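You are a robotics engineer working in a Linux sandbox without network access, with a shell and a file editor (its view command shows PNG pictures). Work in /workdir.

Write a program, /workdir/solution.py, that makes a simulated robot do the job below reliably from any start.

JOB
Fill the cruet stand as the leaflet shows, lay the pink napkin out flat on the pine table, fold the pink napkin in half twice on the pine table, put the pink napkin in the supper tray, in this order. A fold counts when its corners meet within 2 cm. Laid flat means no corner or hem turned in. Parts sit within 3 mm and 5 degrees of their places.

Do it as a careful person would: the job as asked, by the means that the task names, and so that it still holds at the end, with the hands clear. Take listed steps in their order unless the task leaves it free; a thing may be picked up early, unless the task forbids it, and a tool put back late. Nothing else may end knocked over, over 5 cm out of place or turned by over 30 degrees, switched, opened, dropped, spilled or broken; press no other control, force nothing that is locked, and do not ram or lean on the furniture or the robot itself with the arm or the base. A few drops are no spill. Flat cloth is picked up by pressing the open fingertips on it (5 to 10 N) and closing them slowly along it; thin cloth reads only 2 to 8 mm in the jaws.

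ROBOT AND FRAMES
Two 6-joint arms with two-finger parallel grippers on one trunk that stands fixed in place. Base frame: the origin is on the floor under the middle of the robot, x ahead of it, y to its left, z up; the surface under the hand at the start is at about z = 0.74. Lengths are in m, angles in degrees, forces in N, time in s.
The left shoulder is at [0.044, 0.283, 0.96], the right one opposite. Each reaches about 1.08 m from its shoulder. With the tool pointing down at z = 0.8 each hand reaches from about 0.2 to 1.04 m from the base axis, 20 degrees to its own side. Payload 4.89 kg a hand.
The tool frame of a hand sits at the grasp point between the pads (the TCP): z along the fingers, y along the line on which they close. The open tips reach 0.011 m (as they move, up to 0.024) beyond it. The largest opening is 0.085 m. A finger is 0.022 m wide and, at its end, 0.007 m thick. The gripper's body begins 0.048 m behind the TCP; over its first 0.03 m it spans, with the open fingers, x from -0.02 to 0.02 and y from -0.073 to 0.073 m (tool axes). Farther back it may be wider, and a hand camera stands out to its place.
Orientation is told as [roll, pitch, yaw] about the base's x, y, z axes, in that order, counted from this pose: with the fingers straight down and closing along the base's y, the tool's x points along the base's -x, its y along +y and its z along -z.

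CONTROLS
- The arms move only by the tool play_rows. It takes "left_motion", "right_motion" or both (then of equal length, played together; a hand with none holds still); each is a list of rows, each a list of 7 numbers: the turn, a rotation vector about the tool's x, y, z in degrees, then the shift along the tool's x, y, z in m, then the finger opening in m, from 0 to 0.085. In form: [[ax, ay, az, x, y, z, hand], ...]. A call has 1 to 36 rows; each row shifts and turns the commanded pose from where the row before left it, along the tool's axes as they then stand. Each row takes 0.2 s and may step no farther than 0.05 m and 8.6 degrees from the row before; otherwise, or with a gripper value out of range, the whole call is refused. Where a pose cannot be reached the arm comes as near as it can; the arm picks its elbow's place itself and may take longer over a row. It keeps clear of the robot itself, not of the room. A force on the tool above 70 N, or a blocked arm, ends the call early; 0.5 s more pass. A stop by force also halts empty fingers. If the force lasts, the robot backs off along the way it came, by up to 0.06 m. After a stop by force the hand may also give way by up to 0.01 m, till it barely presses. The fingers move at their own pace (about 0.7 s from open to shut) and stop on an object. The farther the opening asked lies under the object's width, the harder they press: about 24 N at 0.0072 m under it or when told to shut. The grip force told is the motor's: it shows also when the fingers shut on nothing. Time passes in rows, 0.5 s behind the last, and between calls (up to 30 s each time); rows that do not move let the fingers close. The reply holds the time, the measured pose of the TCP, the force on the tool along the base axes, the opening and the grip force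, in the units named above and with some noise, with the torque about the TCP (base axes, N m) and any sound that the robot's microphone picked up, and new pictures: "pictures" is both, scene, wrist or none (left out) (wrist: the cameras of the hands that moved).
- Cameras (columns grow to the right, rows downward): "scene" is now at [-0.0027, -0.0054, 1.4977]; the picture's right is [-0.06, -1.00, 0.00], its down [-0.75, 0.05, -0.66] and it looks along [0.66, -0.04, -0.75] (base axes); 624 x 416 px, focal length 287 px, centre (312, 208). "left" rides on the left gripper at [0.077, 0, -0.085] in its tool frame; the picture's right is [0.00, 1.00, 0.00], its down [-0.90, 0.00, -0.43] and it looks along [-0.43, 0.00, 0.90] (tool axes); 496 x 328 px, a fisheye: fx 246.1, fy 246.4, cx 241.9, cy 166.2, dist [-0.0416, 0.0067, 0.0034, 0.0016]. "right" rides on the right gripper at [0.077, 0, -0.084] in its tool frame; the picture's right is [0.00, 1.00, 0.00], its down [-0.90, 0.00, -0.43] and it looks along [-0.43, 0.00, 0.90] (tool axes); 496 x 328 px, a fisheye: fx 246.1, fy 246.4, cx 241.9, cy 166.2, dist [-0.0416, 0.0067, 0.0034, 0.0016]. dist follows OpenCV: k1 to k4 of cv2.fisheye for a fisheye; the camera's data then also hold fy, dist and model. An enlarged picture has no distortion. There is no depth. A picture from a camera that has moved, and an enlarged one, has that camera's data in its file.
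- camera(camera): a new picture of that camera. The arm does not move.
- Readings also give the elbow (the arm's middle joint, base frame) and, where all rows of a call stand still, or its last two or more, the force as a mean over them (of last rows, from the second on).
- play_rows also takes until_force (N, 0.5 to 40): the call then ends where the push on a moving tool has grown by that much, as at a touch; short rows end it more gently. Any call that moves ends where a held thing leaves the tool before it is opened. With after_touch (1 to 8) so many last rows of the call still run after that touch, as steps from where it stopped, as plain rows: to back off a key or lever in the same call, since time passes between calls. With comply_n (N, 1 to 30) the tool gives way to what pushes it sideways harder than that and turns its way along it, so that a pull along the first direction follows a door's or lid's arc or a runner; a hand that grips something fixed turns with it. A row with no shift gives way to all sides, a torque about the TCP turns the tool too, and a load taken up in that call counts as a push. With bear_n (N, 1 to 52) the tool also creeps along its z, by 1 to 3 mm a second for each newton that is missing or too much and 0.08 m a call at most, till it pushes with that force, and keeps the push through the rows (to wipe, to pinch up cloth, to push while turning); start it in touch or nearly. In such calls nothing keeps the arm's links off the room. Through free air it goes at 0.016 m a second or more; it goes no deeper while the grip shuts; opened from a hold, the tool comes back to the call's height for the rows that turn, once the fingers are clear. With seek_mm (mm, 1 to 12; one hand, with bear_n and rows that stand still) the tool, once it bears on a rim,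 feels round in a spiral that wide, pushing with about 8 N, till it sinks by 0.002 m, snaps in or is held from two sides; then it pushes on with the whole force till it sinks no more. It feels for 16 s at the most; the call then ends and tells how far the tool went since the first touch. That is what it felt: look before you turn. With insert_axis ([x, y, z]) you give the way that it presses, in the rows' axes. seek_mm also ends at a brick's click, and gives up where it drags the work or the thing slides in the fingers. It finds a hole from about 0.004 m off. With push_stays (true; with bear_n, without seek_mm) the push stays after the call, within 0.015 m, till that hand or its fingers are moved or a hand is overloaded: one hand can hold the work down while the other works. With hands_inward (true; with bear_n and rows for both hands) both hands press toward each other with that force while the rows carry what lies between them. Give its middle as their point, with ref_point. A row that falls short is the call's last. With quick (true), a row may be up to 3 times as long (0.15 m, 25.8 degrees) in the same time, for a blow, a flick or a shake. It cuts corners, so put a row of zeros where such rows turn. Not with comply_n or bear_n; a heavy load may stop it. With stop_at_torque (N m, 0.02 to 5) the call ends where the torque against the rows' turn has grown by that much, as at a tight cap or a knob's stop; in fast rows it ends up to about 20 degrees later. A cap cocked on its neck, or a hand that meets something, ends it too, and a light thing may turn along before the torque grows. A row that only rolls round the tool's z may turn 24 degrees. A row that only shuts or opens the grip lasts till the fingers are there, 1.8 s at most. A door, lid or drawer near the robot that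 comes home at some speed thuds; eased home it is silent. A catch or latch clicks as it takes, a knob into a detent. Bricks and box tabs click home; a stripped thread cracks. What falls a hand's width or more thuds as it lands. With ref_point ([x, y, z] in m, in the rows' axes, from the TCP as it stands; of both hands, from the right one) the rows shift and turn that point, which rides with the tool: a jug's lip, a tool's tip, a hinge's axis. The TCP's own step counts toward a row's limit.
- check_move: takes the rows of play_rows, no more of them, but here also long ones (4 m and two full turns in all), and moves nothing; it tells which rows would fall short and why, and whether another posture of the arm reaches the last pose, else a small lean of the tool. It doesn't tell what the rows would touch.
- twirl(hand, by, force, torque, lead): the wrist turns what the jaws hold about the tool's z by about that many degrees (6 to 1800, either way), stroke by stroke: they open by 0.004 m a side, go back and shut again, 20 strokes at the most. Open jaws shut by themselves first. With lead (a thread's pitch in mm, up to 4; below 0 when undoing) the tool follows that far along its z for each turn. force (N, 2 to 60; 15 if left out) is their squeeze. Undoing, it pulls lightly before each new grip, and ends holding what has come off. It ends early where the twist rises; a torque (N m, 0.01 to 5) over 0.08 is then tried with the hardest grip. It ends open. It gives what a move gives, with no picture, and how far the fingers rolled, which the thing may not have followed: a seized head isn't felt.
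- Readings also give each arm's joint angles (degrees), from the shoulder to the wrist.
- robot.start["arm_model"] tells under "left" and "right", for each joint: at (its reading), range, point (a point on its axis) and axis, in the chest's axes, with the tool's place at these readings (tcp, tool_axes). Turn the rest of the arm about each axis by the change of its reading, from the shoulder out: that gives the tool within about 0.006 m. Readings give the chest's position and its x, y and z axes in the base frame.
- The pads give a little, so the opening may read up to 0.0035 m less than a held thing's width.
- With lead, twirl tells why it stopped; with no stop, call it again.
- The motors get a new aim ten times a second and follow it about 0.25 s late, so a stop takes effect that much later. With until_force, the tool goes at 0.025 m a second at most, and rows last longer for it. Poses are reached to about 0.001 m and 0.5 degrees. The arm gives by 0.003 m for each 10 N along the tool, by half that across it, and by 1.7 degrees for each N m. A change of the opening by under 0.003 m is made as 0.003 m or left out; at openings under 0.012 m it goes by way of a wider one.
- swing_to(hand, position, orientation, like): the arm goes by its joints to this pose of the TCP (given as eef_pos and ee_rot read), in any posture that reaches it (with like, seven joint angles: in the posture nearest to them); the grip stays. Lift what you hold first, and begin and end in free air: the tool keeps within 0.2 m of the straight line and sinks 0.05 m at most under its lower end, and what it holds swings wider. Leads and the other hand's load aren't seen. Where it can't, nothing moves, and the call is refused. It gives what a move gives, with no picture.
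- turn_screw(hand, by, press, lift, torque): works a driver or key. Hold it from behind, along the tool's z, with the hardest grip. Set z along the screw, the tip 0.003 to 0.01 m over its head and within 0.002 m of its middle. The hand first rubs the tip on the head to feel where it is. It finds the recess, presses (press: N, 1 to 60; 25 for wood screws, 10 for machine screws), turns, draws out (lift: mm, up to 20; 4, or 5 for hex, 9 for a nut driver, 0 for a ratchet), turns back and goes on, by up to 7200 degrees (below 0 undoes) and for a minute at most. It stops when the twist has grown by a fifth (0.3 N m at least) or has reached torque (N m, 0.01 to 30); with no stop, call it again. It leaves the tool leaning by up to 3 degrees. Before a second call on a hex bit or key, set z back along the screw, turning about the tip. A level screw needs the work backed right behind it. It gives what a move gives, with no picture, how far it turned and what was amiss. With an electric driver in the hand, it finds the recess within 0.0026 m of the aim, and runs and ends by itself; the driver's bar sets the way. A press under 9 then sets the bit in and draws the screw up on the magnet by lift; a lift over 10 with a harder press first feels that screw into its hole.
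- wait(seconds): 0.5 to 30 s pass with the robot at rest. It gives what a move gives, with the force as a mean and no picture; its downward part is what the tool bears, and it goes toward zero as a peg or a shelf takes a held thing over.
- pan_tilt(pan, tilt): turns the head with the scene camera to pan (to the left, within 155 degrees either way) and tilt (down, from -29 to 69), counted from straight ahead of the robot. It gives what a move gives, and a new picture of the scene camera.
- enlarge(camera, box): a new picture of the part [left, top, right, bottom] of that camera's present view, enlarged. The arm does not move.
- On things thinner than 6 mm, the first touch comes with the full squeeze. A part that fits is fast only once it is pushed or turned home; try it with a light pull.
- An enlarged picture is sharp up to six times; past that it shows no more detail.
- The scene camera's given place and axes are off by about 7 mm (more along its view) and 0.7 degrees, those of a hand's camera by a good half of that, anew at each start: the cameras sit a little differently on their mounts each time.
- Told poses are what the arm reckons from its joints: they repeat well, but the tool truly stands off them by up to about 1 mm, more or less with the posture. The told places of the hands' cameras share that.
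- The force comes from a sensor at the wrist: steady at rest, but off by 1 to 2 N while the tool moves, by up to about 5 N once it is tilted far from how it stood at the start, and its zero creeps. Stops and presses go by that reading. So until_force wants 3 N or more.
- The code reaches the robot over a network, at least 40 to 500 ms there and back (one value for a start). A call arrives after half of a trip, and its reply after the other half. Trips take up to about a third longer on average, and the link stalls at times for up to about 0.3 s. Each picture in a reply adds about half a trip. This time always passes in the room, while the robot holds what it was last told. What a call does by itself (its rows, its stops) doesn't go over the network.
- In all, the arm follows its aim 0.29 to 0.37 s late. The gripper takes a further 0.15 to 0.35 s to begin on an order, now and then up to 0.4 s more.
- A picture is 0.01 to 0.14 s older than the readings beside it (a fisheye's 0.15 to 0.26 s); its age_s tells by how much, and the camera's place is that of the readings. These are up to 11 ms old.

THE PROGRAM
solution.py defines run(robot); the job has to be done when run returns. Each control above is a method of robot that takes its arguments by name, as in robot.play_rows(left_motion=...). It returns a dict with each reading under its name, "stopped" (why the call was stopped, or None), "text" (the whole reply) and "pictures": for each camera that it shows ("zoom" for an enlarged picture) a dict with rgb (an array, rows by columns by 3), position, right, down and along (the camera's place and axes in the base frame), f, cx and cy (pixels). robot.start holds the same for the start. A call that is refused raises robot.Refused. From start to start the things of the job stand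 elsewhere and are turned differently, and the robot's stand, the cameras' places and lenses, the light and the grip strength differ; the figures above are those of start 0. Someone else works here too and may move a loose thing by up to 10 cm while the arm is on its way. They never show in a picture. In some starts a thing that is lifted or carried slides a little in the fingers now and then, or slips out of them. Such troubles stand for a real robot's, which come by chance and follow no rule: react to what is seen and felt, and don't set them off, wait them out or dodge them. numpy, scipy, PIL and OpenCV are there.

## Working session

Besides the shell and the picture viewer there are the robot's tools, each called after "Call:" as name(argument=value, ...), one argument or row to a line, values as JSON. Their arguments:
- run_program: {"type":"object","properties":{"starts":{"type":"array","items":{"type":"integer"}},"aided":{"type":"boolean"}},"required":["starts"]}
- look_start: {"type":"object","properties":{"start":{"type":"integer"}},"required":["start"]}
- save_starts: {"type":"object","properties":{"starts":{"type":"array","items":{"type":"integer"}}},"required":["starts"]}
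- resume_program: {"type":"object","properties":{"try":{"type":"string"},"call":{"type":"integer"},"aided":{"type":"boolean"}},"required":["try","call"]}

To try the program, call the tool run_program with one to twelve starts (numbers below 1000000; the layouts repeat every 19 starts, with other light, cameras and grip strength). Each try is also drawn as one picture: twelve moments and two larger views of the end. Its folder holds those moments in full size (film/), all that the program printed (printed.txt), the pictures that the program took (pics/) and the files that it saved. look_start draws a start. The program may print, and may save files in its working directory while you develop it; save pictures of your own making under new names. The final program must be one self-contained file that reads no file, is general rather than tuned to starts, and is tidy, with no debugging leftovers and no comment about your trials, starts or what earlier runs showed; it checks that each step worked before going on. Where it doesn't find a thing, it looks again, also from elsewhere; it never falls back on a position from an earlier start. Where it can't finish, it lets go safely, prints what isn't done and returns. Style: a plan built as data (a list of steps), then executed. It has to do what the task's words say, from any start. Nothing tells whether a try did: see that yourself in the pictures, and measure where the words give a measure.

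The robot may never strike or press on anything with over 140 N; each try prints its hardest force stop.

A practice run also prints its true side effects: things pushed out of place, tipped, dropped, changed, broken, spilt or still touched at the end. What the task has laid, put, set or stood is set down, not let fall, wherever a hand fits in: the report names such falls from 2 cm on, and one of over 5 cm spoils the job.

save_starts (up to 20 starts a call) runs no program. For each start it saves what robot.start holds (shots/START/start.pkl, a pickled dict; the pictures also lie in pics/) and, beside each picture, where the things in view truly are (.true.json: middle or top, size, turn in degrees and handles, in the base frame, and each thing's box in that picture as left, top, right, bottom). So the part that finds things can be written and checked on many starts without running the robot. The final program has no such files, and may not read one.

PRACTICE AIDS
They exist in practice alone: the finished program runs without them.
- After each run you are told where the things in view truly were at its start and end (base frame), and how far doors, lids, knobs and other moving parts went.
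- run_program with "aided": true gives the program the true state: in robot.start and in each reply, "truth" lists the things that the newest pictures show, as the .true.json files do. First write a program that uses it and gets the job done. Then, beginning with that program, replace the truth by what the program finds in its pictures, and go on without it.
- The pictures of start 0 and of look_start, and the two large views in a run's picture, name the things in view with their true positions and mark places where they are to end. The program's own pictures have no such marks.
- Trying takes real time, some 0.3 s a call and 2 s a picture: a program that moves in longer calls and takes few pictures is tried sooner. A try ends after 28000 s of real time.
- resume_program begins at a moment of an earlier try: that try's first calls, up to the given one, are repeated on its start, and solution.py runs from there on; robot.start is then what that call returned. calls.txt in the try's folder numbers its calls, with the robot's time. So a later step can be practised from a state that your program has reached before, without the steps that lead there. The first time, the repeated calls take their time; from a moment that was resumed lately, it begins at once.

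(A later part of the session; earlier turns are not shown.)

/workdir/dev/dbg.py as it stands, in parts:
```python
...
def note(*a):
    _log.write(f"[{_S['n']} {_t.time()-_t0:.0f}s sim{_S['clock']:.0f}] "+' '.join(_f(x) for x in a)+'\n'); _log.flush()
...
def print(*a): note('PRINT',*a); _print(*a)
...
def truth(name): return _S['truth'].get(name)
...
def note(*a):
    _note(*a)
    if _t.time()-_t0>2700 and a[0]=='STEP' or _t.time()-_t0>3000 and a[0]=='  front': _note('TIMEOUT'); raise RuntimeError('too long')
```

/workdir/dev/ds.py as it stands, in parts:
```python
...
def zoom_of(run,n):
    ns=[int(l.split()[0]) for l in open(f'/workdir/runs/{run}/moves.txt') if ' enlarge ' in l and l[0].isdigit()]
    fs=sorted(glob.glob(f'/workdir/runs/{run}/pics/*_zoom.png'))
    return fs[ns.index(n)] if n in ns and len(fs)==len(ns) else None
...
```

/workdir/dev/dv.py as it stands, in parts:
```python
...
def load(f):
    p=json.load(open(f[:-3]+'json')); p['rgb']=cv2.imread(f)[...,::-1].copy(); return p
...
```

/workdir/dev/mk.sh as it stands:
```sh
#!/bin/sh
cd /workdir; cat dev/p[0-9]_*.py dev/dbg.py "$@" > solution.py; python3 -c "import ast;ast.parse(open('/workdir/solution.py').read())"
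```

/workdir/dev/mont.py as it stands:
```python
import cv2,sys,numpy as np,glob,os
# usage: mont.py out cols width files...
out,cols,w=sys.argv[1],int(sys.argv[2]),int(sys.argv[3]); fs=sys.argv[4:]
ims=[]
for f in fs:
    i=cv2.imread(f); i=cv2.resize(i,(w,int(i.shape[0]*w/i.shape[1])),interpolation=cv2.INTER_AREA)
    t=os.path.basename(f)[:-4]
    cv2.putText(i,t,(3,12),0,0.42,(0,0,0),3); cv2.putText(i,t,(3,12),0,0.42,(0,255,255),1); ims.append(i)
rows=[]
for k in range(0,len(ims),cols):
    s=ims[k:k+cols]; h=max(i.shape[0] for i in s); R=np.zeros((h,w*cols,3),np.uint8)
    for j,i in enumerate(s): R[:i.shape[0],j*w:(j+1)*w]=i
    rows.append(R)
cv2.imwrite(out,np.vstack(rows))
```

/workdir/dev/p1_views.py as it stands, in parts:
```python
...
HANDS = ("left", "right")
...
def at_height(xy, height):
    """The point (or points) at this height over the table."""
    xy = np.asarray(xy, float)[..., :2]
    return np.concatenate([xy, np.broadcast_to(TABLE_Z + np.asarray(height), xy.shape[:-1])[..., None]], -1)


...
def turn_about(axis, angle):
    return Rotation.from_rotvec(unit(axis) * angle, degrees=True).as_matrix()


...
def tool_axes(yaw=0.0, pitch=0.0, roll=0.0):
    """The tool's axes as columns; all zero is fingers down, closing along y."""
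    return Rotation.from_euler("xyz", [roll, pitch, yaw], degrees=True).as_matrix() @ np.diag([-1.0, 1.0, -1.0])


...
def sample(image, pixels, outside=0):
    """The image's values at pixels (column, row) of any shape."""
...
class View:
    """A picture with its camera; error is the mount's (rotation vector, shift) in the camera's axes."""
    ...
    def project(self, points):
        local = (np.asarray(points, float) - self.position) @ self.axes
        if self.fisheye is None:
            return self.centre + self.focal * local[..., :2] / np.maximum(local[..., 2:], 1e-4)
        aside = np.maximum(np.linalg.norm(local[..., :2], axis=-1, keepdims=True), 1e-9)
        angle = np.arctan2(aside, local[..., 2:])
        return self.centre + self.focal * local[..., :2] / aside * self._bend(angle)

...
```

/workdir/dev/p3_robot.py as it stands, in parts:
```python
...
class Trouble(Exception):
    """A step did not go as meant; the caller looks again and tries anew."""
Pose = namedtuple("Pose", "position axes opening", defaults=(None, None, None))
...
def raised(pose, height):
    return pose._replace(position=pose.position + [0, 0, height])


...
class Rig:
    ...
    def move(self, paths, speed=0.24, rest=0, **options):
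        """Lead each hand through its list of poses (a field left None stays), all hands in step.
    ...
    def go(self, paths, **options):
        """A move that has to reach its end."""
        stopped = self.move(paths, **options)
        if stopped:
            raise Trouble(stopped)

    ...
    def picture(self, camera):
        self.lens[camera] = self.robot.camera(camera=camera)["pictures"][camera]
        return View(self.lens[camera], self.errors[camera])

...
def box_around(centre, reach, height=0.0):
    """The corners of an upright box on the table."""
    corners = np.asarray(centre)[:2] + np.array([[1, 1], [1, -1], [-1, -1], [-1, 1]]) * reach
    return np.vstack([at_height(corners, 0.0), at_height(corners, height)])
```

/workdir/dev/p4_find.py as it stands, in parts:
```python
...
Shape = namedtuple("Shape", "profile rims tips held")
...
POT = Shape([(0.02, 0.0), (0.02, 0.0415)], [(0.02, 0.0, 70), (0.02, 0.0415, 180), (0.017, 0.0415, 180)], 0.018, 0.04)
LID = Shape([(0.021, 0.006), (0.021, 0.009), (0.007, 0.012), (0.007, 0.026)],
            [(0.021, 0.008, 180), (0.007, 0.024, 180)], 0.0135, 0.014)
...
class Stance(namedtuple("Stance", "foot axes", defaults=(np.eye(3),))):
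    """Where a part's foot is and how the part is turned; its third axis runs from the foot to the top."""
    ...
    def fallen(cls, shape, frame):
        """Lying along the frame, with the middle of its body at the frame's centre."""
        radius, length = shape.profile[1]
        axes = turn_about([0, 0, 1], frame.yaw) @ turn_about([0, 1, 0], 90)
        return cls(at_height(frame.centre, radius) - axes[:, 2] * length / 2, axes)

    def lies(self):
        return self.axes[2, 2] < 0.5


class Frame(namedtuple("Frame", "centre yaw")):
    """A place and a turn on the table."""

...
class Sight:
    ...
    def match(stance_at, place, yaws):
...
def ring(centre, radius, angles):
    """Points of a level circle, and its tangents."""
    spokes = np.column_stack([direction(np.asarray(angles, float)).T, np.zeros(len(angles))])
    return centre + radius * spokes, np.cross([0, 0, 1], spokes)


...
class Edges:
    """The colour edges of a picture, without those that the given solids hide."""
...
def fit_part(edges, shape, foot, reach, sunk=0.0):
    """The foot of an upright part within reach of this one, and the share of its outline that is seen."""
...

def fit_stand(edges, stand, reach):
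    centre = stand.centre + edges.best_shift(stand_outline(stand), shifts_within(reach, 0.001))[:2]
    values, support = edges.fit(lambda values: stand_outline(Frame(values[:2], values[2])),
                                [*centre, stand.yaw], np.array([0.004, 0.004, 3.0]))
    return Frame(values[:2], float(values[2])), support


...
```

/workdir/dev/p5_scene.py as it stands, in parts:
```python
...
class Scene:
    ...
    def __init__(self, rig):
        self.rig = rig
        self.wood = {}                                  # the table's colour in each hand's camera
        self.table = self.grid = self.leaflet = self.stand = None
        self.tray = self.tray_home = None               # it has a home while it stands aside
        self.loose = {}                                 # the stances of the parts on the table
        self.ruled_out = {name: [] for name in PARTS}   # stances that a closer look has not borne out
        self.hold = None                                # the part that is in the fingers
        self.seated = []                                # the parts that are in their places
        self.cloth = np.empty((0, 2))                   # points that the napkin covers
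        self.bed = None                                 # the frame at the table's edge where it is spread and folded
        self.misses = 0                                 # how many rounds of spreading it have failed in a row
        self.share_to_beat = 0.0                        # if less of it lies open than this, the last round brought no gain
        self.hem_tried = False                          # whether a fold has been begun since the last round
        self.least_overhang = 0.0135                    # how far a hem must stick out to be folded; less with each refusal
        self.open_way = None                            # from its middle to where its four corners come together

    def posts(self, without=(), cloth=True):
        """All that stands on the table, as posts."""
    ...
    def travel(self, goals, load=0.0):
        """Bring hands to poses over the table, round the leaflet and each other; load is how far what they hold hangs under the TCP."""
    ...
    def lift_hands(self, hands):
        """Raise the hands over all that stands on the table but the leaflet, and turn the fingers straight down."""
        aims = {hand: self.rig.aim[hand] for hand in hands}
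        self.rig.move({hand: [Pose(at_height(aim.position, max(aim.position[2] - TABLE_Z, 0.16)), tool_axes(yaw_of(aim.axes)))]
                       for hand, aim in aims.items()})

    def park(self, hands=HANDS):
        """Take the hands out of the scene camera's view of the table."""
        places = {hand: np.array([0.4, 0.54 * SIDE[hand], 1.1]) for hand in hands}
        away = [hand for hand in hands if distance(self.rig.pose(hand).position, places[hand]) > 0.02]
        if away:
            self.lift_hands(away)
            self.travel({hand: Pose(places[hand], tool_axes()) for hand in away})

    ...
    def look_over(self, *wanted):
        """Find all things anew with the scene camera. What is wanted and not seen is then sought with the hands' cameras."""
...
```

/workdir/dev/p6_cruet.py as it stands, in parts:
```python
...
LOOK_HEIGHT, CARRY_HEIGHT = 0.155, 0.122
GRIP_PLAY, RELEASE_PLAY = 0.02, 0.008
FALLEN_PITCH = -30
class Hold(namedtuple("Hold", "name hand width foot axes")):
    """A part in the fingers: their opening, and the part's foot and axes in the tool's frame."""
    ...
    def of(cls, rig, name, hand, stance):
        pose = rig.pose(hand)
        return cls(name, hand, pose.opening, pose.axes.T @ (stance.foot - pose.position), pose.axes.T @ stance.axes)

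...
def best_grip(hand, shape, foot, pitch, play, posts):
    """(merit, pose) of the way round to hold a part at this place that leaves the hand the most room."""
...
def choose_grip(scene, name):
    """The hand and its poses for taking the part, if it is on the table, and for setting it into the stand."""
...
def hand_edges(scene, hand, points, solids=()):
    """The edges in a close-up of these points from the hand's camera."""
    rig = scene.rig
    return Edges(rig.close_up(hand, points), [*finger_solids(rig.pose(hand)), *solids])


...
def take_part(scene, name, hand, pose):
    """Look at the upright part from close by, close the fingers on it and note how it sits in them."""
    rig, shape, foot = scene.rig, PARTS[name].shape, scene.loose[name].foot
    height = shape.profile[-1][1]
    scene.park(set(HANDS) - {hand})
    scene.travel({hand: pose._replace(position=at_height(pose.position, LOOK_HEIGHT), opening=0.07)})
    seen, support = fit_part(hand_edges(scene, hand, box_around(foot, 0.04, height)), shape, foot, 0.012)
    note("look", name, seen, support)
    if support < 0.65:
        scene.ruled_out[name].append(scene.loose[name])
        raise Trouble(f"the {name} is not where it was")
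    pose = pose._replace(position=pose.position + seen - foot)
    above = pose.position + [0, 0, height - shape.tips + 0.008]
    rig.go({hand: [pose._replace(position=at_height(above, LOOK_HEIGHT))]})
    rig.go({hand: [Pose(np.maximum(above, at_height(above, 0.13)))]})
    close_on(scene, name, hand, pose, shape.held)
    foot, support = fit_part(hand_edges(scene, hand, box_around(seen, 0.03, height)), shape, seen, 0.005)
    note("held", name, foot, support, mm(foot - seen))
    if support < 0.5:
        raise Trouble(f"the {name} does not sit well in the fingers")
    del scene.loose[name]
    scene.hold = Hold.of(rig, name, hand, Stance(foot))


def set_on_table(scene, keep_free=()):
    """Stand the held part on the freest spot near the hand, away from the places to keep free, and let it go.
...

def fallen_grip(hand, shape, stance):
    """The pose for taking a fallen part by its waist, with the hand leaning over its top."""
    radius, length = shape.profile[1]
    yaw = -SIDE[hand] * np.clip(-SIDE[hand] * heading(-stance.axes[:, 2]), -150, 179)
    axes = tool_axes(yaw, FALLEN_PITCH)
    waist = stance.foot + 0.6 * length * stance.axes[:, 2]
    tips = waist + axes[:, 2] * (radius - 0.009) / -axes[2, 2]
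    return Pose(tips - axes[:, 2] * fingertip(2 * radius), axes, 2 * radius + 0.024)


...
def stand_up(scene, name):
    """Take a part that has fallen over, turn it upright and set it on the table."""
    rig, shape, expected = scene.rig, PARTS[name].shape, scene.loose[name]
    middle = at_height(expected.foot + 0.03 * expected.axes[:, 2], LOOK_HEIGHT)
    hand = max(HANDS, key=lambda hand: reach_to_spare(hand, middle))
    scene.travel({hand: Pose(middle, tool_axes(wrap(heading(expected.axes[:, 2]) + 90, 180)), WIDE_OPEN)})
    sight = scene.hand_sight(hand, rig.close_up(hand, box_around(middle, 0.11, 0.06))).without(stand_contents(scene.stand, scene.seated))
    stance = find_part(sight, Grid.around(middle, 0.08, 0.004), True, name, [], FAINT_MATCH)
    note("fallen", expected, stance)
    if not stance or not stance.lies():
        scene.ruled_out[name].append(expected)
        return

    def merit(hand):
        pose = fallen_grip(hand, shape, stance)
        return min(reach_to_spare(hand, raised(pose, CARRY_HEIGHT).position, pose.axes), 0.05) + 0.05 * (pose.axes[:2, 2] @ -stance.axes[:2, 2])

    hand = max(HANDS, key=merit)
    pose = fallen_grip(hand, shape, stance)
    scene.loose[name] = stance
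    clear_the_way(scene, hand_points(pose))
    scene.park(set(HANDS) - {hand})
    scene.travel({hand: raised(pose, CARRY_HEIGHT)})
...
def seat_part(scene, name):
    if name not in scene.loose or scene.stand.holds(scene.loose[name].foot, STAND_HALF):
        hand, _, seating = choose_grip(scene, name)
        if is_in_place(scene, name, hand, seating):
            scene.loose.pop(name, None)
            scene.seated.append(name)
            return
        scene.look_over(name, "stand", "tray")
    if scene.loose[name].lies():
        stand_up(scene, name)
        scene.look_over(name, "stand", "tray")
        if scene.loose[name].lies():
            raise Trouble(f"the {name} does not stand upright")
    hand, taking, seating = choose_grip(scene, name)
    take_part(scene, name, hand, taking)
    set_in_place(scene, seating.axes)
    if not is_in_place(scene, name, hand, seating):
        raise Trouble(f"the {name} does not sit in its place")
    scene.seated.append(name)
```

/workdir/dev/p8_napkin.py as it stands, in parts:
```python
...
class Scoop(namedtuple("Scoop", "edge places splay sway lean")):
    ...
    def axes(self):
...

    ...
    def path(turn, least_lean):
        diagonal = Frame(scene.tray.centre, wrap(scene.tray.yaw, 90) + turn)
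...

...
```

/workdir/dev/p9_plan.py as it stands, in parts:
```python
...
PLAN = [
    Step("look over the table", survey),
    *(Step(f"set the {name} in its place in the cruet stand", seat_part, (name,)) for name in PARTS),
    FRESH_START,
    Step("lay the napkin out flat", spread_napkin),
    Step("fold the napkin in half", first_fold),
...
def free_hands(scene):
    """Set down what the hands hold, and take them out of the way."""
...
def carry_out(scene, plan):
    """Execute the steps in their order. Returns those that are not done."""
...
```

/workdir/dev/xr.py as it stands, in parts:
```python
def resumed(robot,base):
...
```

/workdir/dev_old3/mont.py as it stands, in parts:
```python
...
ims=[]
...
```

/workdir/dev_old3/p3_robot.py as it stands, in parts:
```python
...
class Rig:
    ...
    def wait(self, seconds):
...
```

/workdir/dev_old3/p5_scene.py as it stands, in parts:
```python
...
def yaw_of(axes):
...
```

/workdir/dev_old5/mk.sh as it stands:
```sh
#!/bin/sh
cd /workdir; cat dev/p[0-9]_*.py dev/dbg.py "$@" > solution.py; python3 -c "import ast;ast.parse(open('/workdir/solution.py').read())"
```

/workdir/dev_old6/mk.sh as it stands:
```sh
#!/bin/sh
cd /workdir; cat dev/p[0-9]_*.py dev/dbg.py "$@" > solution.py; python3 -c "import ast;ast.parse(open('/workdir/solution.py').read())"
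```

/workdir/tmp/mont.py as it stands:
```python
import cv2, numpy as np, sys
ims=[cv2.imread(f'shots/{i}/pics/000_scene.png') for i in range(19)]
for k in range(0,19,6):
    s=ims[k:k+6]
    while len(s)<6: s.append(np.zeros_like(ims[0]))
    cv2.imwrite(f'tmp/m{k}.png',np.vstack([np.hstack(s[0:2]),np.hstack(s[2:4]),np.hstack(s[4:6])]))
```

```bash
cd /workdir; mkdir -p dev_old7; cp dev/p*.py dev_old7/; python3 - <<'E'
import re
def sub(f,a,b):
    s=open(f).read(); assert s.count(a)==1,(f,a,s.count(a)); open(f,'w').write(s.replace(a,b))
sub('dev/p4_find.py','''LID = Shape(''','''POT_OUTSIDE = POT._replace(rims=POT.rims[:2])
LID = Shape(''')
sub('dev/p4_find.py','''    def lies(self):
        return self.axes[2, 2] < 0.5
''','''    def lies(self):
        return self.axes[2, 2] < 0.5

    def end_for_end(self, length):
        return Stance(self.foot + length * self.axes[:, 2], self.axes * [1, -1, -1])
''')
sub('dev/p4_find.py','''def fit_stand(edges, stand, reach):''','''def shows_mouth(view, foot):
    """Whether the mustard pot at this place shows its dark inside, as it does unless it stands on its head."""
    radius, height = POT.profile[1]
    rings = [ring(foot + [0, 0, height], share * radius, np.arange(0, 360, 10))[0] for share in (0.6, 0.92)]
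    inside, rim = np.median(sample(view.rgb.sum(-1), view.project(rings)), 1)
    return inside < 0.7 * rim


def fit_stand(edges, stand, reach):''')
sub('dev/p5_scene.py','''        self.hold = None                                # the part that is in the fingers
''','''        self.pot_upturned = False                       # whether the mustard pot was last seen standing on its head
        self.hold = None                                # the part that is in the fingers
''')
sub('dev/p6_cruet.py','''    height = shape.profile[-1][1]
    scene.park(set(HANDS) - {hand})
    scene.travel({hand: pose._replace(position=at_height(pose.position, LOOK_HEIGHT), opening=0.07)})
    seen, support = fit_part(hand_edges(scene, hand, box_around(foot, 0.04, height)), shape, foot, 0.012)
''','''    height, outside = shape.profile[-1][1], POT_OUTSIDE if shape is POT else shape
    scene.park(set(HANDS) - {hand})
    scene.travel({hand: pose._replace(position=at_height(pose.position, LOOK_HEIGHT), opening=0.07)})
    edges = hand_edges(scene, hand, box_around(foot, 0.04, height))
    seen, support = fit_part(edges, outside, foot, 0.012)
''')
sub('dev/p6_cruet.py','''    if support < 0.65:
        scene.ruled_out[name].append(scene.loose[name])
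        raise Trouble(f"the {name} is not where it was")
''','''    if support < 0.6:
        scene.ruled_out[name].append(scene.loose[name])
        raise Trouble(f"the {name} is not where it was")
    if shape is POT and shows_mouth(edges.view, seen) == scene.pot_upturned:
        scene.pot_upturned = not scene.pot_upturned
        raise Trouble(f"the {name} stands the other way up")
''')
sub('dev/p6_cruet.py','''box_around(seen, 0.03, height)), shape, seen, 0.005)''','''box_around(seen, 0.03, height)), outside, seen, 0.005)''')
sub('dev/p6_cruet.py','''def fallen_grip(hand, shape, stance):''','''def lay_down(scene, name):
    """Take the pot that stands on its head, and lay it on its side with its mouth toward the robot."""
    grips = {hand: best_grip(hand, POT, scene.loose[name].foot, FALLEN_PITCH, GRIP_PLAY, scene.posts(without=[name])) for hand in HANDS}
    hand = max(HANDS, key=lambda hand: grips[hand][0])
    merit, pose = grips[hand]
    if merit < 0:
        raise Trouble(f"there is no room to turn the {name} over")
    take_part(scene, name, hand, pose)
    radius, height = POT.profile[1]
    turn = turn_about([0, 0, 1], yaw_of(pose.axes))
    far_side = scene.hold.stance(scene.rig).foot + turn @ [radius, 0, height / 2]
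    scene.hold = Hold.of(scene.rig, name, hand, Stance(far_side, turn @ turn_about([0, 1, 0], -90)))
    scene.pot_upturned = False
    set_on_table(scene)
    scene.loose[name] = Stance.fallen(POT, Frame(scene.loose[name].foot[:2], 180.0))
    scene.lift_hands([hand])


def fallen_grip(hand, shape, stance):''')
sub('dev/p6_cruet.py','''        scene.ruled_out[name].append(expected)
        return
''','''        scene.ruled_out[name].append(expected)
        return
    if shape is POT and stance.axes[:, 2] @ expected.axes[:, 2] < 0:
        stance = stance.end_for_end(POT.profile[1][1])
''')
sub('dev/p6_cruet.py','''    if scene.loose[name].lies():
        stand_up(scene, name)
''','''    if scene.pot_upturned and not scene.loose[name].lies():
        lay_down(scene, name)
    if scene.loose[name].lies():
        stand_up(scene, name)
''')
E
cat > dev/e24.py <<'E'
exec(open('/workdir/dev/ds.py').read())
import re
for log in sorted(glob.glob('/workdir/runs/05*/log.txt')):
    run=log.split('/')[-2]
    if not os.path.exists(f'/workdir/runs/{run}/state.pkl'): continue
    st=pickle.load(open(f'/workdir/runs/{run}/state.pkl','rb'))
    for l in open(log):
        m=re.match(r'\[(\d+) .*?\] (look|held) mustard pot \[(.*?)\] (\S+)',l)
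        if not m: continue
        f=zoom_of(run,int(m[1]))
        if not f: continue
        foot=np.array(m[3].split(),float); pic=load(f)
        for c in open(f'/workdir/runs/{run}/moves.txt'):
            if c.startswith(m[1]+' '): hand=re.search(r'camera=(\w+)',c)[1]
        v=View(pic,st['errors'][hand]); e=Edges(v)
        r=[fit_part(e,POT_OUTSIDE,foot+d,0.012 if m[2]=='look' else 0.005) for d in (np.array([[.006,-.004,0],[-.005,.006,0]])*(1 if m[2]=='look' else .3))]
        print(run,m[2],m[4],[(round(u[1],2),np.round((u[0]-foot)[:2]*1000,1).tolist(),bool(shows_mouth(v,u[0]))) for u in r])
E
head -20 dev/dv.py; python3 dev/e24.py; grep -h "look " runs/0[45]*/log.txt | grep -v "STEP" | awk '{print $NF, $5, $6}' | sort -n | head -20
```

```text
import sys,glob,json,time,os,pickle
for f in sorted(glob.glob('/workdir/dev/p[0-9]_*.py')): exec(compile(open(f).read(),f,'exec'))
np.set_printoptions(precision=4,suppress=True,linewidth=160)
def load(f):
    p=json.load(open(f[:-3]+'json')); p['rgb']=cv2.imread(f)[...,::-1].copy(); return p
def save(f,rgb): cv2.imwrite(f,np.clip(rgb,0,255).astype(np.uint8)[...,::-1])
def things(f):
    t=json.load(open(f)); t=t['things'] if isinstance(t,dict) else t
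    d={}
    for x in t: d.setdefault(x['name'],{}).update(x)
    return d
def note(*a): print(*a)
def keep(name,rgb): save(f'/workdir/tmp/{name}.png',rgb)
def draw_cloth(view,c,extra=()):
    im=np.ascontiguousarray(view.from_above(c.grid,0.002)[0]); px=lambda p:tuple(np.round(c.grid.pixels(p)).astype(int))
    for p in c.outline[::4]: cv2.circle(im,px(p),0,(0,0,255),-1)
    for k in c.corners: cv2.line(im,px(k.tip),px(k.tip+0.02*k.inward),(0,120,0),1)
    for p in extra: cv2.circle(im,px(np.array(p)),3,(255,0,0),1)
    im=np.ascontiguousarray(im[::-1,::-1]); H,W=im.shape[:2]
    for k in c.corners: x,y=px(k.tip-0.012*k.inward); cv2.putText(im,f'{k.merit:.2f}',(W-x-15,H-y+4),0,0.45,(0,0,0),1,cv2.LINE_AA)
050_start12 look 0.9737 [(0.96, [0.0, 0.0], True), (0.96, [0.0, 0.0], True)]
050_start12 held 0.8816 [(0.83, [0.1, 0.1], True), (0.83, [0.1, 0.1], True)]
050_start2 look 0.9561 [(0.94, [0.0, -0.0], True), (0.94, [0.0, -0.0], True)]
050_start2 held 0.9211 [(0.8, [0.1, 0.1], True), (0.81, [0.1, 0.1], True)]
050_start3 look 0.9474 [(0.93, [0.0, 0.0], True), (0.93, [0.0, 0.0], True)]
050_start3 held 0.9859 [(0.87, [0.1, 0.0], True), (0.87, [0.1, 0.0], True)]
050_start5 look 0.9474 [(0.93, [-0.0, -0.0], True), (0.93, [-0.0, -0.0], True)]
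050_start5 held 0.9583 [(0.82, [0.1, 0.0], True), (0.82, [0.1, 0.0], True)]
050_start6 look 0.9737 [(0.96, [-0.0, -0.0], True), (0.96, [-0.0, -0.1], True)]
050_start6 held 0.9067 [(0.88, [-0.1, 0.1], True), (0.88, [-0.1, 0.1], True)]
051_start10 look 0.9561 [(0.94, [-0.0, -0.0], True), (0.94, [-0.0, -0.0], True)]
051_start10 held 0.9583 [(0.76, [0.1, -0.1], True), (0.82, [0.1, -0.1], True)]
051_start11 look 0.9474 [(0.94, [0.0, 0.0], True), (0.93, [0.0, 0.0], True)]
051_start11 held 0.9167 [(0.7, [0.3, 0.0], True), (0.71, [0.3, 0.0], True)]
051_start4 look 0.9561 [(0.94, [0.1, 0.0], True), (0.94, [0.1, 0.0], True)]
051_start4 held 0.8533 [(0.69, [0.5, 0.0], True), (0.69, [0.5, 0.0], True)]
051_start7 look 0.9386 [(0.94, [-0.0, 0.0], True), (0.94, [-0.0, 0.0], True)]
051_start7 held 1 [(0.86, [0.1, -0.0], True), (0.85, [0.1, -0.0], True)]
051_start8 look 0.9474 [(0.94, [0.0, -0.0], True), (0.94, [0.1, -0.0], True)]
051_start8 held 0.96 [(0.93, [-0.1, 0.2], True), (0.92, [-0.1, 0.2], True)]
051_start9 look 0.9649 [(0.95, [0.0, -0.0], True), (0.95, [0.0, -0.0], True)]
051_start9 held 0.9211 [(0.85, [0.3, 0.1], True), (0.85, [0.3, 0.1], True)]
058_start13 look 0.9474 [(0.93, [-0.0, -0.0], True), (0.93, [-0.0, -0.0], True)]
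058_start13 held 0.9726 [(0.81, [0.1, 0.0], True), (0.83, [0.1, 0.0], True)]
058_start13 look 0.5702 [(0.75, [0.0, 0.1], False), (0.75, [0.0, 0.1], False)]
058_start13 look 0.2895 [(0.45, [16.1, 1.2], False), (0.25, [2.9, 2.3], False)]
058_start14 look 0.9474 [(0.93, [-0.0, 0.0], True), (0.93, [-0.0, 0.0], True)]
058_start14 held 0.9722 [(0.88, [-0.1, -0.1], True), (0.89, [-0.1, -0.1], True)]
058_start15 look 0.9561 [(0.94, [-0.0, -0.0], True), (0.94, [-0.0, -0.0], True)]
058_start15 held 0.9726 [(0.9, [0.1, 0.0], True), (0.9, [0.0, 0.0], True)]
058_start18 look 0.9649 [(0.95, [-0.0, 0.0], True), (0.95, [-0.0, 0.0], True)]
058_start18 held 0.9726 [(0.87, [0.1, 0.0], True), (0.87, [0.1, 0.0], True)]
058_start23 look 0.9649 [(0.95, [0.0, 0.0], True), (0.95, [0.0, 0.0], True)]
058_start23 held 0.9459 [(0.81, [0.1, 0.1], True), (0.82, [0.1, 0.0], True)]
058_start36 look 0.9561 [(0.94, [-0.0, -0.1], True), (0.94, [-0.0, -0.1], True)]
058_start36 held 0.9861 [(0.92, [0.1, -0.1], True), (0.92, [0.1, -0.1], True)]
seen. Could not
0.1667 pepper pot
0.2895 mustard pot
0.3509 mustard pot
0.4035 pepper pot
0.5702 mustard pot
0.8056 vinegar bottle
0.8264 vinegar bottle
0.8421 pepper pot
0.8472 vinegar bottle
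0.8509 pepper pot
0.8596 pepper pot
0.8596 pepper pot
0.8596 pepper pot
0.8684 pepper pot
0.8684 pepper pot
0.8684 pepper pot
0.8772 pepper pot
0.8772 pepper pot
0.8819 vinegar bottle
```

```bash
cd /workdir; python3 - <<'E'
def sub(f,a,b):
    s=open(f).read(); assert s.count(a)==1,(f,a,s.count(a)); open(f,'w').write(s.replace(a,b))
sub('dev/p6_cruet.py','''    height, outside = shape.profile[-1][1], POT_OUTSIDE if shape is POT else shape
''','''    height = shape.profile[-1][1]
''')
sub('dev/p6_cruet.py','fit_part(edges, outside, foot, 0.012)','fit_part(edges, POT_OUTSIDE if shape is POT else shape, foot, 0.012)')
sub('dev/p6_cruet.py','''    foot, support = fit_part(hand_edges(scene, hand, box_around(seen, 0.03, height)), outside, seen, 0.005)
''','''    edges = hand_edges(scene, hand, box_around(seen, 0.03, height))
    foot, support = fit_part(edges, POT_OUTSIDE if scene.pot_upturned else shape, seen, 0.005)
''')
E
cat > dev/x15.py <<'E'
def _run(robot):
    scene=resumed(robot,'058_start13'); rig=scene.rig
    scene.look_over('stand','tray','mustard pot')
    print('undone',[s.words for s in carry_out(scene,[PLAN[0]._replace(action=lambda scene:None),PLAN[5]])])
    name='mustard lid'
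    for k,(tilt,v) in enumerate([(0,0),(10,0.1),(25,0),(45,0.1),(70,0),(120,0)]):
        scene.look_over(name); note('LID',k,truth(name))
        hand,taking,_=choose_grip(scene,name)
        try: take_part(scene,name,hand,taking)
        except Trouble as t: note('stop',t); break
        top=Pose(at_height([0.55,0.2],0.13),tool_axes(0,min(tilt,80)))
        rig.go({hand:[raised(rig.aim[hand],0.12)]}); rig.go({hand:[top]})
        rig.move({hand:[top._replace(position=top.position+[0,v*0.6,0],opening=0.05)]},speed=0.1)
        scene.hold=None; rig.robot.wait(seconds=1.5); scene.lift_hands([hand]); rig.picture(hand)
    scene.park(); note('LID',truth(name))
E
sh dev/mk.sh dev/xr.py dev/x15.py; cat dev/p3_robot.py
```

```text
# ---------------------------------------------------------------- the robot

class Trouble(Exception):
    """A step did not go as meant; the caller looks again and tries anew."""


Pose = namedtuple("Pose", "position axes opening", defaults=(None, None, None))

ROW_TIME, ROWS_PER_CALL, ROW_SHIFT, ROW_TURN = 0.2, 36, 0.048, 8.3
WIDE_OPEN = 0.085
LOAD_GONE = "the held thing left the tool"
ARM_LENGTH, WRIST_LENGTH, WRIST_AHEAD, WRIST_ASIDE, SHOULDER_ROOM = 0.817, 0.242, 0.1, 0.133, 0.277


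def completed(pose, before):
    """The pose with the fields that it leaves open taken from the one before."""
    return Pose(*(old if new is None else new for old, new in zip(before, pose)))


def in_step(stations):
    """Each hand's list of poses, from a list that tells where the hands are together."""
    return {hand: [station[hand] for station in stations] for hand in stations[0]}


def row_between(before, after):
    turn = Rotation.from_matrix(before.axes.T @ after.axes).as_rotvec(degrees=True)
    shift = before.axes.T @ (after.position - before.position)
    return [round(float(value), 6) for value in (*turn, *shift, after.opening)]


def fingertip(opening):
    """How far the fingertips reach beyond the TCP."""
    return float(np.interp(opening, [0.0, 0.02, 0.04, 0.06, 0.085], [0.0245, 0.024, 0.022, 0.0185, 0.011]))


def yaw_of(axes):
    return heading(left_of(-axes[:2, 1]))


def raised(pose, height):
    return pose._replace(position=pose.position + [0, 0, height])


def drawn_back(pose):
    return pose._replace(position=pose.position - 0.034 * pose.axes[:, 2])


def reach_to_spare(hand, position, axes=None):
    """How much farther out, or nearer to its own shoulder, the arm could bring this pose; below zero it is out of reach."""
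    fingers = np.array([0.0, 0.0, -1.0]) if axes is None else axes[:, 2]
    cramped = distance((position - WRIST_LENGTH * fingers)[:2], [0.044, 0.42 * SIDE[hand]]) - SHOULDER_ROOM
    wrist = np.asarray(position) - (WRIST_LENGTH - 0.1) * fingers - [0.06, 0.42 * SIDE[hand], 0.96]
    out = np.sqrt(max(wrist[:2] @ wrist[:2] - WRIST_ASIDE ** 2, 0.0))
    lean = np.arcsin(np.clip(fingers[:2] @ unit(wrist[:2]), -1, 1))
    out -= WRIST_AHEAD * np.cos(lean) + 0.1 * np.sin(lean)
    up = wrist[2] + 0.1 * np.cos(lean) - WRIST_AHEAD * np.sin(lean)
    return min(ARM_LENGTH - float(np.hypot(out, up)), cramped)


def twist_to_spare(hand, position, yaw):
    """How much farther from this yaw the wrist could turn the hand, with the fingers down."""
    out = position[:2] - [0.06, 0.42 * SIDE[hand]]
    facing = heading(out) + SIDE[hand] * np.degrees(np.arcsin(min(WRIST_ASIDE / np.linalg.norm(out), 1.0)))
    return min(175 - abs(yaw - facing), 179 - abs(yaw))


class Rig:
    """The arms and cameras, with poses in the base frame and pictures that know their mount errors."""

    def __init__(self, robot):
        self.robot = robot
        self.reading = robot.start
        self.errors = {camera: np.zeros(6) for camera in HANDS + ("scene",)}
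        self.aim = {hand: self.pose(hand) for hand in HANDS}
        self.lens = dict(robot.start["pictures"])

    def pose(self, hand):
        roll, pitch, yaw = self.reading[f"{hand}_ee_rot"]
        return Pose(np.array(self.reading[f"{hand}_eef_pos"], float), tool_axes(yaw, pitch, roll),
                    min(self.width(hand), WIDE_OPEN))

    def tips(self, hand):
        """Where the shut fingertips are aimed."""
        return self.aim[hand].position + self.aim[hand].axes[:, 2] * fingertip(0.0)

    def width(self, hand):
        return float(self.reading[f"{hand}_gripper_width"])

    def arm_solids(self, hand):
        """The arm's links as convex sets of points."""
        model = self.robot.start["arm_model"][hand]
        turn, shift, joints = np.eye(3), np.array(self.reading["chest position"], float), []
        for point, axis, at, now in zip(model["point"], model["axis"], model["at"], self.reading[f"{hand}_joint angles"]):
            joints.append(shift + turn @ point)
            swing = turn_about(axis, now - at)
            shift, turn = joints[-1] - turn @ swing @ point, turn @ swing
        pose = self.pose(hand)
        chain = [joints[3], joints[4], joints[5], pose.position - WRIST_LENGTH * pose.axes[:, 2], pose.position - 0.15 * pose.axes[:, 2]]
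        ball = np.array([unit(way) for way in itertools.product((-1, 0, 1), repeat=3) if any(way)]) * 0.07
        return [np.vstack([a + ball, b + ball]) for a, b in zip(chain, chain[1:])]

    def move(self, paths, speed=0.24, rest=0, **options):
        """Lead each hand through its list of poses (a field left None stays), all hands in step.

        rest adds so many still rows. Returns why the move was stopped, or None.
        """
        aims = {hand: self.aim[hand] for hand in paths}
        steps = []
        for targets in zip(*paths.values()):
            ends = {hand: completed(target, aims[hand]) for hand, target in zip(paths, targets)}
            turns = {hand: Rotation.from_matrix(aims[hand].axes.T @ ends[hand].axes).as_rotvec() for hand in paths}
            count = int(np.ceil(max(
                max(distance(aims[hand].position, ends[hand].position) / min(speed * ROW_TIME, ROW_SHIFT),
                    np.degrees(np.linalg.norm(turns[hand])) / ROW_TURN, 1) for hand in paths) - 1e-6))
            for part in np.arange(1, count + 1) / count:
                steps.append({hand: Pose(aims[hand].position + part * (ends[hand].position - aims[hand].position),
                                         aims[hand].axes @ Rotation.from_rotvec(part * turns[hand]).as_matrix(),
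                                         ends[hand].opening) for hand in paths})
            aims = ends
        steps += [aims] * rest
        for first in range(0, len(steps), ROWS_PER_CALL):
            stopped = self._play(steps[first:first + ROWS_PER_CALL], options)
            if stopped:
                return stopped
        return None

    def _motions(self, steps):
        return {f"{hand}_motion": list(map(row_between, [self.aim[hand], *path], path)) for hand, path in in_step(steps).items()}

    def reaches(self, steps):
        """Whether the robot itself finds that the hands can go through these poses together."""
        return "every row is in reach" in self.robot.check_move(**self._motions(steps))["text"]

    def _play(self, steps, options):
        self.reading = self.robot.play_rows(**self._motions(steps), **options)
        self.aim.update(steps[-1])
        stopped = self.reading["stopped"]
        for hand in steps[0]:
            short = distance(self.pose(hand).position, self.aim[hand].position) > 0.012
            if short and not stopped and "bear_n" not in options:
                stopped = f"the {hand} hand fell short"
        if stopped or "bear_n" in options:
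            self.take_bearings(steps[0])
        return stopped

    def take_bearings(self, hands):
        """Reckon the next moves from where these hands are measured to be."""
        for hand in hands:
            self.aim[hand] = self.pose(hand)._replace(opening=self.aim[hand].opening)

    def go(self, paths, **options):
        """A move that has to reach its end."""
        stopped = self.move(paths, **options)
        if stopped:
            raise Trouble(stopped)

    def persist(self, paths, **options):
        """A move along or up from what is pressed on. The push falling away may stop it, as if a load had gone; it then goes on."""
        stopped = self.move(paths, **options)
        for _ in range(4):
            if stopped and LOAD_GONE in stopped:
                stopped = self.move({hand: path[-1:] for hand, path in paths.items()}, **options)
        if stopped:
            raise Trouble(stopped)

    def settle(self, hands, rest=1):
        """Take out what is left between the aimed and the measured poses of hands in free air."""
        goals = {hand: self.aim[hand] for hand in hands}
        self.take_bearings(hands)
        self.go({hand: [goal] for hand, goal in goals.items()}, rest=rest)

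    def grip(self, openings, **options):
        return self.move({hand: [Pose(opening=opening)] for hand, opening in openings.items()}, **options)

    def let_go(self, hands, opening):
        """Open the fingers and draw them back along their own line."""
        self.grip({hand: opening for hand in hands})
        self.persist({hand: [drawn_back(self.aim[hand])] for hand in hands}, speed=0.06)

    def turn_head(self, pan, tilt):
        self.reading = self.robot.pan_tilt(pan=pan, tilt=tilt)
        self.lens["scene"] = self.reading["pictures"]["scene"]

    def picture(self, camera):
        self.lens[camera] = self.robot.camera(camera=camera)["pictures"][camera]
        return View(self.lens[camera], self.errors[camera])

    def camera_now(self, camera):
        """The camera as it stands now, for aiming; its picture is an old one."""
        lens = dict(self.lens[camera])
        if camera in HANDS:
            start = self.robot.start
            roll, pitch, yaw = start[f"{camera}_ee_rot"]
            pose, lens = self.pose(camera), dict(start["pictures"][camera])
            turn = pose.axes @ tool_axes(yaw, pitch, roll).T
            lens["position"] = pose.position + turn @ np.subtract(lens["position"], start[f"{camera}_eef_pos"])
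            lens.update({key: turn @ np.asarray(lens[key]) for key in ("right", "down", "along")})
        return View(lens, self.errors[camera])

    def close_up(self, camera, points):
        """An enlarged picture that holds these points."""
        view = self.camera_now(camera)
        pixels = view.project(np.reshape(points, (-1, 3)))
        low = np.clip(np.floor(pixels.min(0)) - 2, 0, view.size - 24)
        high = np.clip(np.ceil(pixels.max(0)) + 2, low + 24, view.size)
        reply = self.robot.enlarge(camera=camera, box=[int(value) for value in (*low, *high)])
        return View(reply["pictures"]["zoom"], self.errors[camera])


def box_around(centre, reach, height=0.0):
    """The corners of an upright box on the table."""
    corners = np.asarray(centre)[:2] + np.array([[1, 1], [1, -1], [-1, -1], [-1, 1]]) * reach
    return np.vstack([at_height(corners, 0.0), at_height(corners, height)])
```

Call:
resume_program(
  try="058_start13",
  call=150,
  aided=true,
)

```text
start 13: the program ran to its end; ended at 499 s after 86 calls; force stops 0; side effects: none; picture: runs/059_start13/film.png
truly, at the start (base frame, m): cruet stand middle [0.74, 0.368, 0.779], turned 32.0 degrees; salt pot middle [0.658, 0.21, 0.773], turned -3.0 degrees; pepper pot middle [0.473, 0.244, 0.773], turned -36.0 degrees; vinegar bottle middle [0.572, 0.472, 0.789], turned -13.0 degrees; oil bottle middle [0.463, 0.382, 0.789], turned -51.0 degrees; mustard pot middle [0.466, 0.123, 0.761], turned 125.0 degrees; mustard lid middle [0.572, 0.126, 0.753], turned 80.0 degrees; pink napkin middle [0.629, -0.057, 0.759], its own corners [[0.625, 0.011, 0.746], [0.701, -0.057, 0.741], [0.617, -0.174, 0.741], [0.5, -0.049, 0.741]], 27% lying open; pine table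 top [0.75, -0.07, 0.74], turned -90.0 degrees; supper tray top [0.714, -0.387, 0.744], turned -94.0 degrees; supper tray middle [0.714, -0.387, 0.749], turned -94.0 degrees; cruet leaflet middle [0.904, 0.001, 0.873], turned -78.0 degrees
truly, at the end (base frame, m): cruet stand middle [0.74, 0.368, 0.779], turned 32.0 degrees; salt pot middle [0.657, 0.313, 0.781], turned -4.0 degrees; pepper pot middle [0.696, 0.338, 0.781], turned 14.0 degrees; vinegar bottle middle [0.737, 0.363, 0.797], turned -60.0 degrees; oil bottle middle [0.78, 0.389, 0.797], turned -46.0 degrees; mustard pot middle [0.823, 0.417, 0.769], turned -135.0 degrees; mustard lid middle [0.657, 0.169, 0.753], turned 79.0 degrees; pink napkin middle [0.629, -0.057, 0.759], its own corners [[0.625, 0.011, 0.746], [0.701, -0.057, 0.741], [0.617, -0.174, 0.741], [0.5, -0.049, 0.741]], 27% lying open; pine table top [0.75, -0.07, 0.74], turned -90.0 degrees; supper tray top [0.714, -0.387, 0.744], turned -94.0 degrees
Could not set the mustard pot in its place in the cruet stand: the mustard pot stands the other way up.
undone []
```

```bash
cd /workdir; grep -v "  tray\|  stand " runs/059_start13/log.txt | cut -c1-250; python3 dev/mont.py tmp/m.png 4 400 $(ls runs/059_start13/pics/*zoom.png | head -24)
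```

```text
[0 0s sim0] cwd /workdir/runs/059_start13
[7 429s sim323]   find mustard lid [(0.78, [571, 126], ''), (0.54, [499, 500], '')]
[7 430s sim323]   find mustard pot [(0.93, [477, 478], ''), (0.83, [464, 465], 'L'), (0.52, [566, 104], 'L'), (0.5, [553, 122], '')]
[7 430s sim323] STEP look over the table
[7 430s sim323] STEP set the mustard pot in its place in the cruet stand
[9 436s sim332] look mustard pot [0.4791 0.4799 0.74  ] 0.75
[9 436s sim332] PRINT Could not set the mustard pot in its place in the cruet stand: the mustard pot stands the other way up.
[9 436s sim332] STEP set the mustard pot in its place in the cruet stand
[14 447s sim337]   find mustard lid [(0.78, [571, 126], ''), (0.54, [499, 500], '')]
[14 447s sim337]   find mustard pot [(0.93, [477, 478], ''), (0.83, [464, 465], 'L'), (0.52, [566, 104], 'L'), (0.5, [553, 122], '')]
[16 453s sim345] look mustard pot [0.4791 0.4798 0.74  ] 0.7738
[21 467s sim357] grip mustard pot 0.0396
[22 469s sim357] held mustard pot [0.4792 0.4798 0.74  ] 0.9091 [0, 0, 0]
[26 484s sim370]   stop stopped in row 1 (left hand): the force on the tool changed by as much as was asked; the commanded pose now lies on the row's line, as far along as the tool got []
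[26 484s sim370] set on table Stance(foot=array([0.4797, 0.48  , 0.7408]), axes=array([[ 1.    ,  0.0029,  0.0018],
       [-0.0029,  1.    ,  0.0026],
       [-0.0018, -0.0026,  1.    ]]))
[32 493s sim382]   find mustard pot [(0.85, [458, 480], 'L'), (0.74, [479, 482], '')]
[32 493s sim382] fallen Stance(foot=array([0.5008, 0.48  , 0.76  ]), axes=array([[-0., -0., -1.],
       [ 0., -1.,  0.],
       [-1.,  0.,  0.]])) Stance(foot=array([0.458, 0.48 , 0.76 ]), axes=array([[ 0.,  0.,  1.],
       [ 0.,  1.,  0.],
       [-1.,  0.,  0.]]))
[37 503s sim397] grip mustard pot 0.0384
[41 517s sim409]   stop stopped in row 1 (left hand): the force on the tool changed by as much as was asked; the commanded pose now lies on the row's line, as far along as the tool got []
[41 517s sim409] set on table Stance(foot=array([0.4806, 0.4804, 0.741 ]), axes=array([[-1.    , -0.0014, -0.0035],
       [ 0.0014, -1.    ,  0.0053],
       [-0.0035,  0.0053,  1.    ]]))
[49 529s sim420]   find mustard lid [(0.78, [571, 126], ''), (0.55, [497, 502], '')]
[49 529s sim420]   find mustard pot [(0.92, [477, 482], ''), (0.81, [462, 467], 'L'), (0.52, [566, 104], 'L'), (0.5, [553, 122], '')]
[51 534s sim427] look mustard pot [0.4766 0.4811 0.74  ] 0.9405
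[56 543s sim439] grip mustard pot 0.0384
[57 544s sim439] held mustard pot [0.477 0.482 0.74 ] 0.9577 [0, 1, 0]
[60 552s sim445] hole mustard pot [0.8222 0.416  0.748 ] 32.17 0.8193
[64 559s sim451] hole mustard pot [0.8225 0.416  0.748 ] 32.24 0.8367
[67 567s sim459]   stop stopped in row 16 (left hand): the force on the tool changed by as much as was asked; the commanded pose now lies on the row's line, as far along as the tool got []
[67 567s sim459] down mustard pot [-0.0003  0.0007  0.0001]
[72 574s sim466] seated mustard pot [-0.0006  0.0002  0.    ] 0.9359
[72 574s sim466] PRINT undone []
[77 584s sim473]   find mustard lid [(0.78, [571, 126], '')]
[77 584s sim473] LID 0 {'name': 'mustard lid', 'centre': [0.572, 0.126, 0.753], 'size': [0.042, 0.042, 0.026], 'yaw': 80.0, 'tilt': 0, 'foot_top_z': [0.74, 0.766]}
[79 590s sim481] look mustard lid [0.5714 0.1253 0.74  ] 1
[84 598s sim493] grip mustard lid 0
[84 598s sim493] stop the fingers did not close on the mustard lid
[86 603s sim499] LID {'name': 'mustard lid', 'centre': [0.657, 0.169, 0.753], 'size': [0.042, 0.042, 0.026], 'yaw': 79.0, 'tilt': 0, 'foot_top_z': [0.74, 0.766]}
[86 603s sim499] END
```

View /workdir/runs/059_start13/film.png

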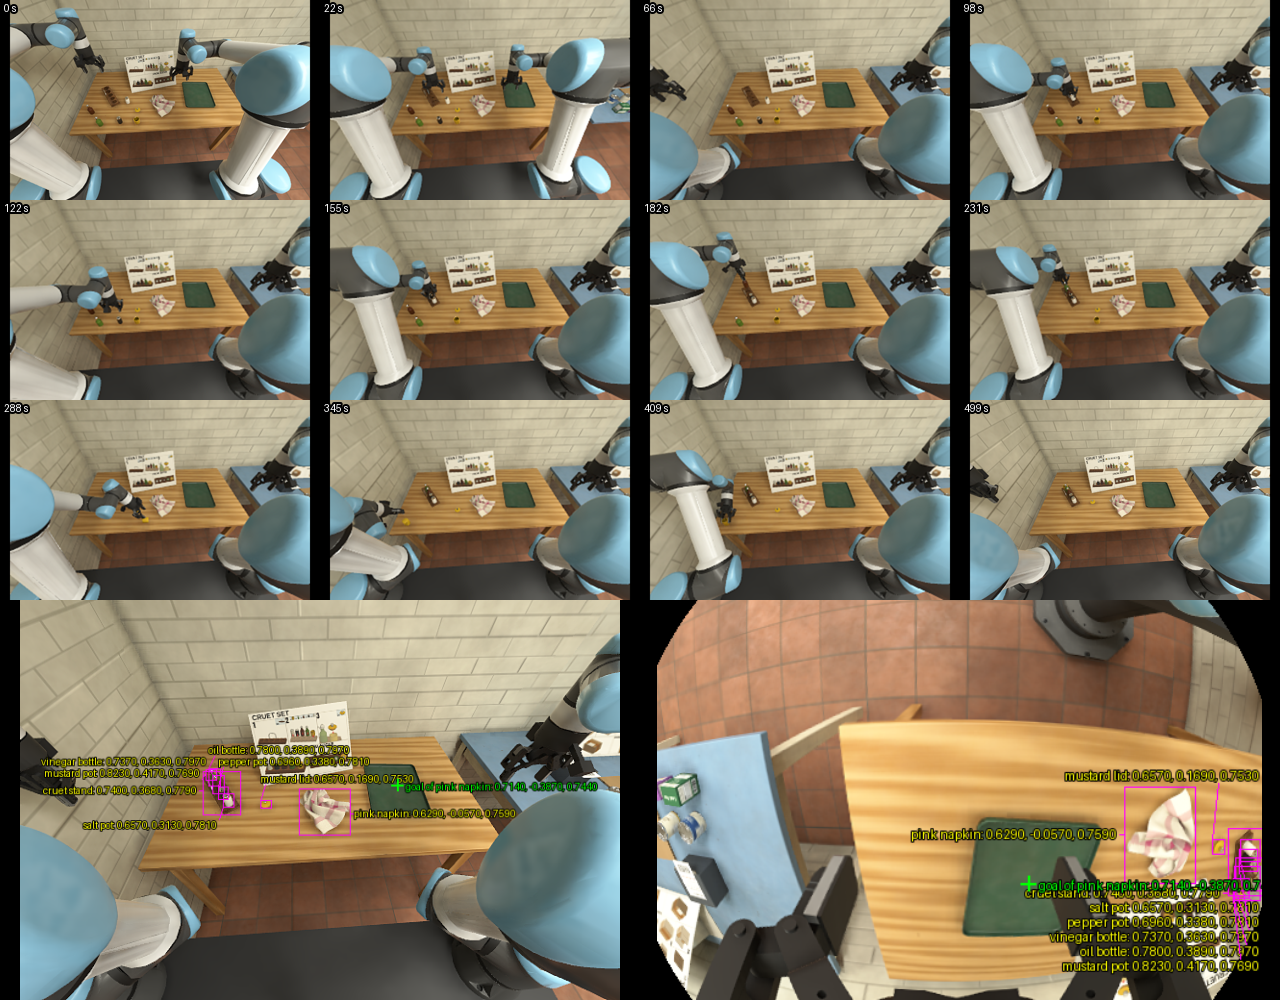

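```bash
cd /workdir; cat > dev/x15.py <<'E'
def _run(robot):
    scene=resumed(robot,'058_start13'); rig=scene.rig
    name='mustard lid'
    for k,(tilt,v) in enumerate([(0,0),(0,0),(8,0.1),(15,0.15),(25,0),(35,0.1),(45,0.1),(60,0),(75,0),(80,0.1)]):
        scene.look_over(name); note('LID',k,truth(name))
        hand,taking,_=choose_grip(scene,name)
        try: take_part(scene,name,hand,taking)
        except Trouble as t:
            note('stop',t); free_hands(scene); scene.ruled_out[name]=[]
            if truth(name)['tilt']>20: break
            continue
        top=Pose(at_height([0.58,0.15],0.14),tool_axes(0,-min(tilt,80) if tilt<50 else tilt))
        rig.go({hand:[raised(rig.aim[hand],0.12)]}); rig.go({hand:[top]})
        rig.move({hand:[top._replace(position=top.position+[0,v*0.6,0],opening=0.05)]},speed=0.1)
        scene.hold=None; rig.robot.wait(seconds=1.5); scene.lift_hands([hand])
    scene.park(); note('LID',truth(name))
E
sh dev/mk.sh dev/xr.py dev/x15.py
```

```text
(no output)
```

Call:
resume_program(
  try="058_start13",
  call=150,
  aided=true,
)

```text
start 13: the program ran to its end; ended at 389 s after 36 calls; force stops 0; side effects: none; picture: runs/060_start13/film.png
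truly, at the start (base frame, m): cruet stand middle [0.74, 0.368, 0.779], turned 32.0 degrees; salt pot middle [0.658, 0.21, 0.773], turned -3.0 degrees; pepper pot middle [0.473, 0.244, 0.773], turned -36.0 degrees; vinegar bottle middle [0.572, 0.472, 0.789], turned -13.0 degrees; oil bottle middle [0.463, 0.382, 0.789], turned -51.0 degrees; mustard pot middle [0.466, 0.123, 0.761], turned 125.0 degrees; mustard lid middle [0.572, 0.126, 0.753], turned 80.0 degrees; pink napkin middle [0.629, -0.057, 0.759], its own corners [[0.625, 0.011, 0.746], [0.701, -0.057, 0.741], [0.617, -0.174, 0.741], [0.5, -0.049, 0.741]], 27% lying open; pine table top [0.75, -0.07, 0.74], turned -90.0 degrees; supper tray top [0.714, -0.387, 0.744], turned -94.0 degrees; supper tray middle [0.714, -0.387, 0.749], turned -94.0 degrees; cruet leaflet middle [0.904, 0.001, 0.873], turned -78.0 degrees
truly, at the end (base frame, m): 
CRASH
```

```bash
cd /workdir; grep -v "  tray\|  stand \|find mustard pot" runs/060_start13/log.txt | cut -c1-250
```

```text
[0 0s sim0] cwd /workdir/runs/060_start13
[7 10s sim323]   find mustard lid [(0.78, [571, 126], ''), (0.54, [499, 500], '')]
[7 10s sim323] LID 0 None
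[9 16s sim333] look mustard lid [0.5715 0.1251 0.74  ] 1
[14 24s sim345] grip mustard lid 0.0136
[15 26s sim345] held mustard lid [0.5713 0.1239 0.74  ] 0.9118 [0, -1, 0]
[25 42s sim360]   find mustard lid [(0.79, [581, 150], ''), (0.53, [475, 476], '')]
[25 42s sim360] LID 1 None
[27 47s sim368] look mustard lid [0.5806 0.149  0.74  ] 1
[32 56s sim380] grip mustard lid 0
[32 56s sim380] stop the fingers did not close on the mustard lid
[36 64s sim389] CRASH Traceback (most recent call last):
  File "solution.py", line 2552, in _run
    try: take_part(scene,name,hand,taking)
         ~~~~~~~~~^^^^^^^^^^^^^^^^^^^^^^^^
  File "solution.py", line 1334, in take_part
    close_on(scene, name, hand, pose, shape.held)
    ~~~~~~~~^^^^^^^^^^^^^^^^^^^^^^^^^^^^^^^^^^^^^
  File "solution.py", line 1312, in close_on
    raise Trouble(f"the fingers did not close on the {name}")
<run_path>.Trouble: the fingers did not close on the mustard lid

During handling of the above exception, another exception occurred:

Traceback (most recent call last):
  File "solution.py", line 2476, in run
    try: _run(_Spy(robot))
         ~~~~^^^^^^^^^^^^^
  File "solution.py", line 2555, in _run
    if truth(name)['tilt']>20: break
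       ~~~~~~~~~~~^^^^^^^^
TypeError: 'NoneType' object is not subscriptable

[36 64s sim389] END
```

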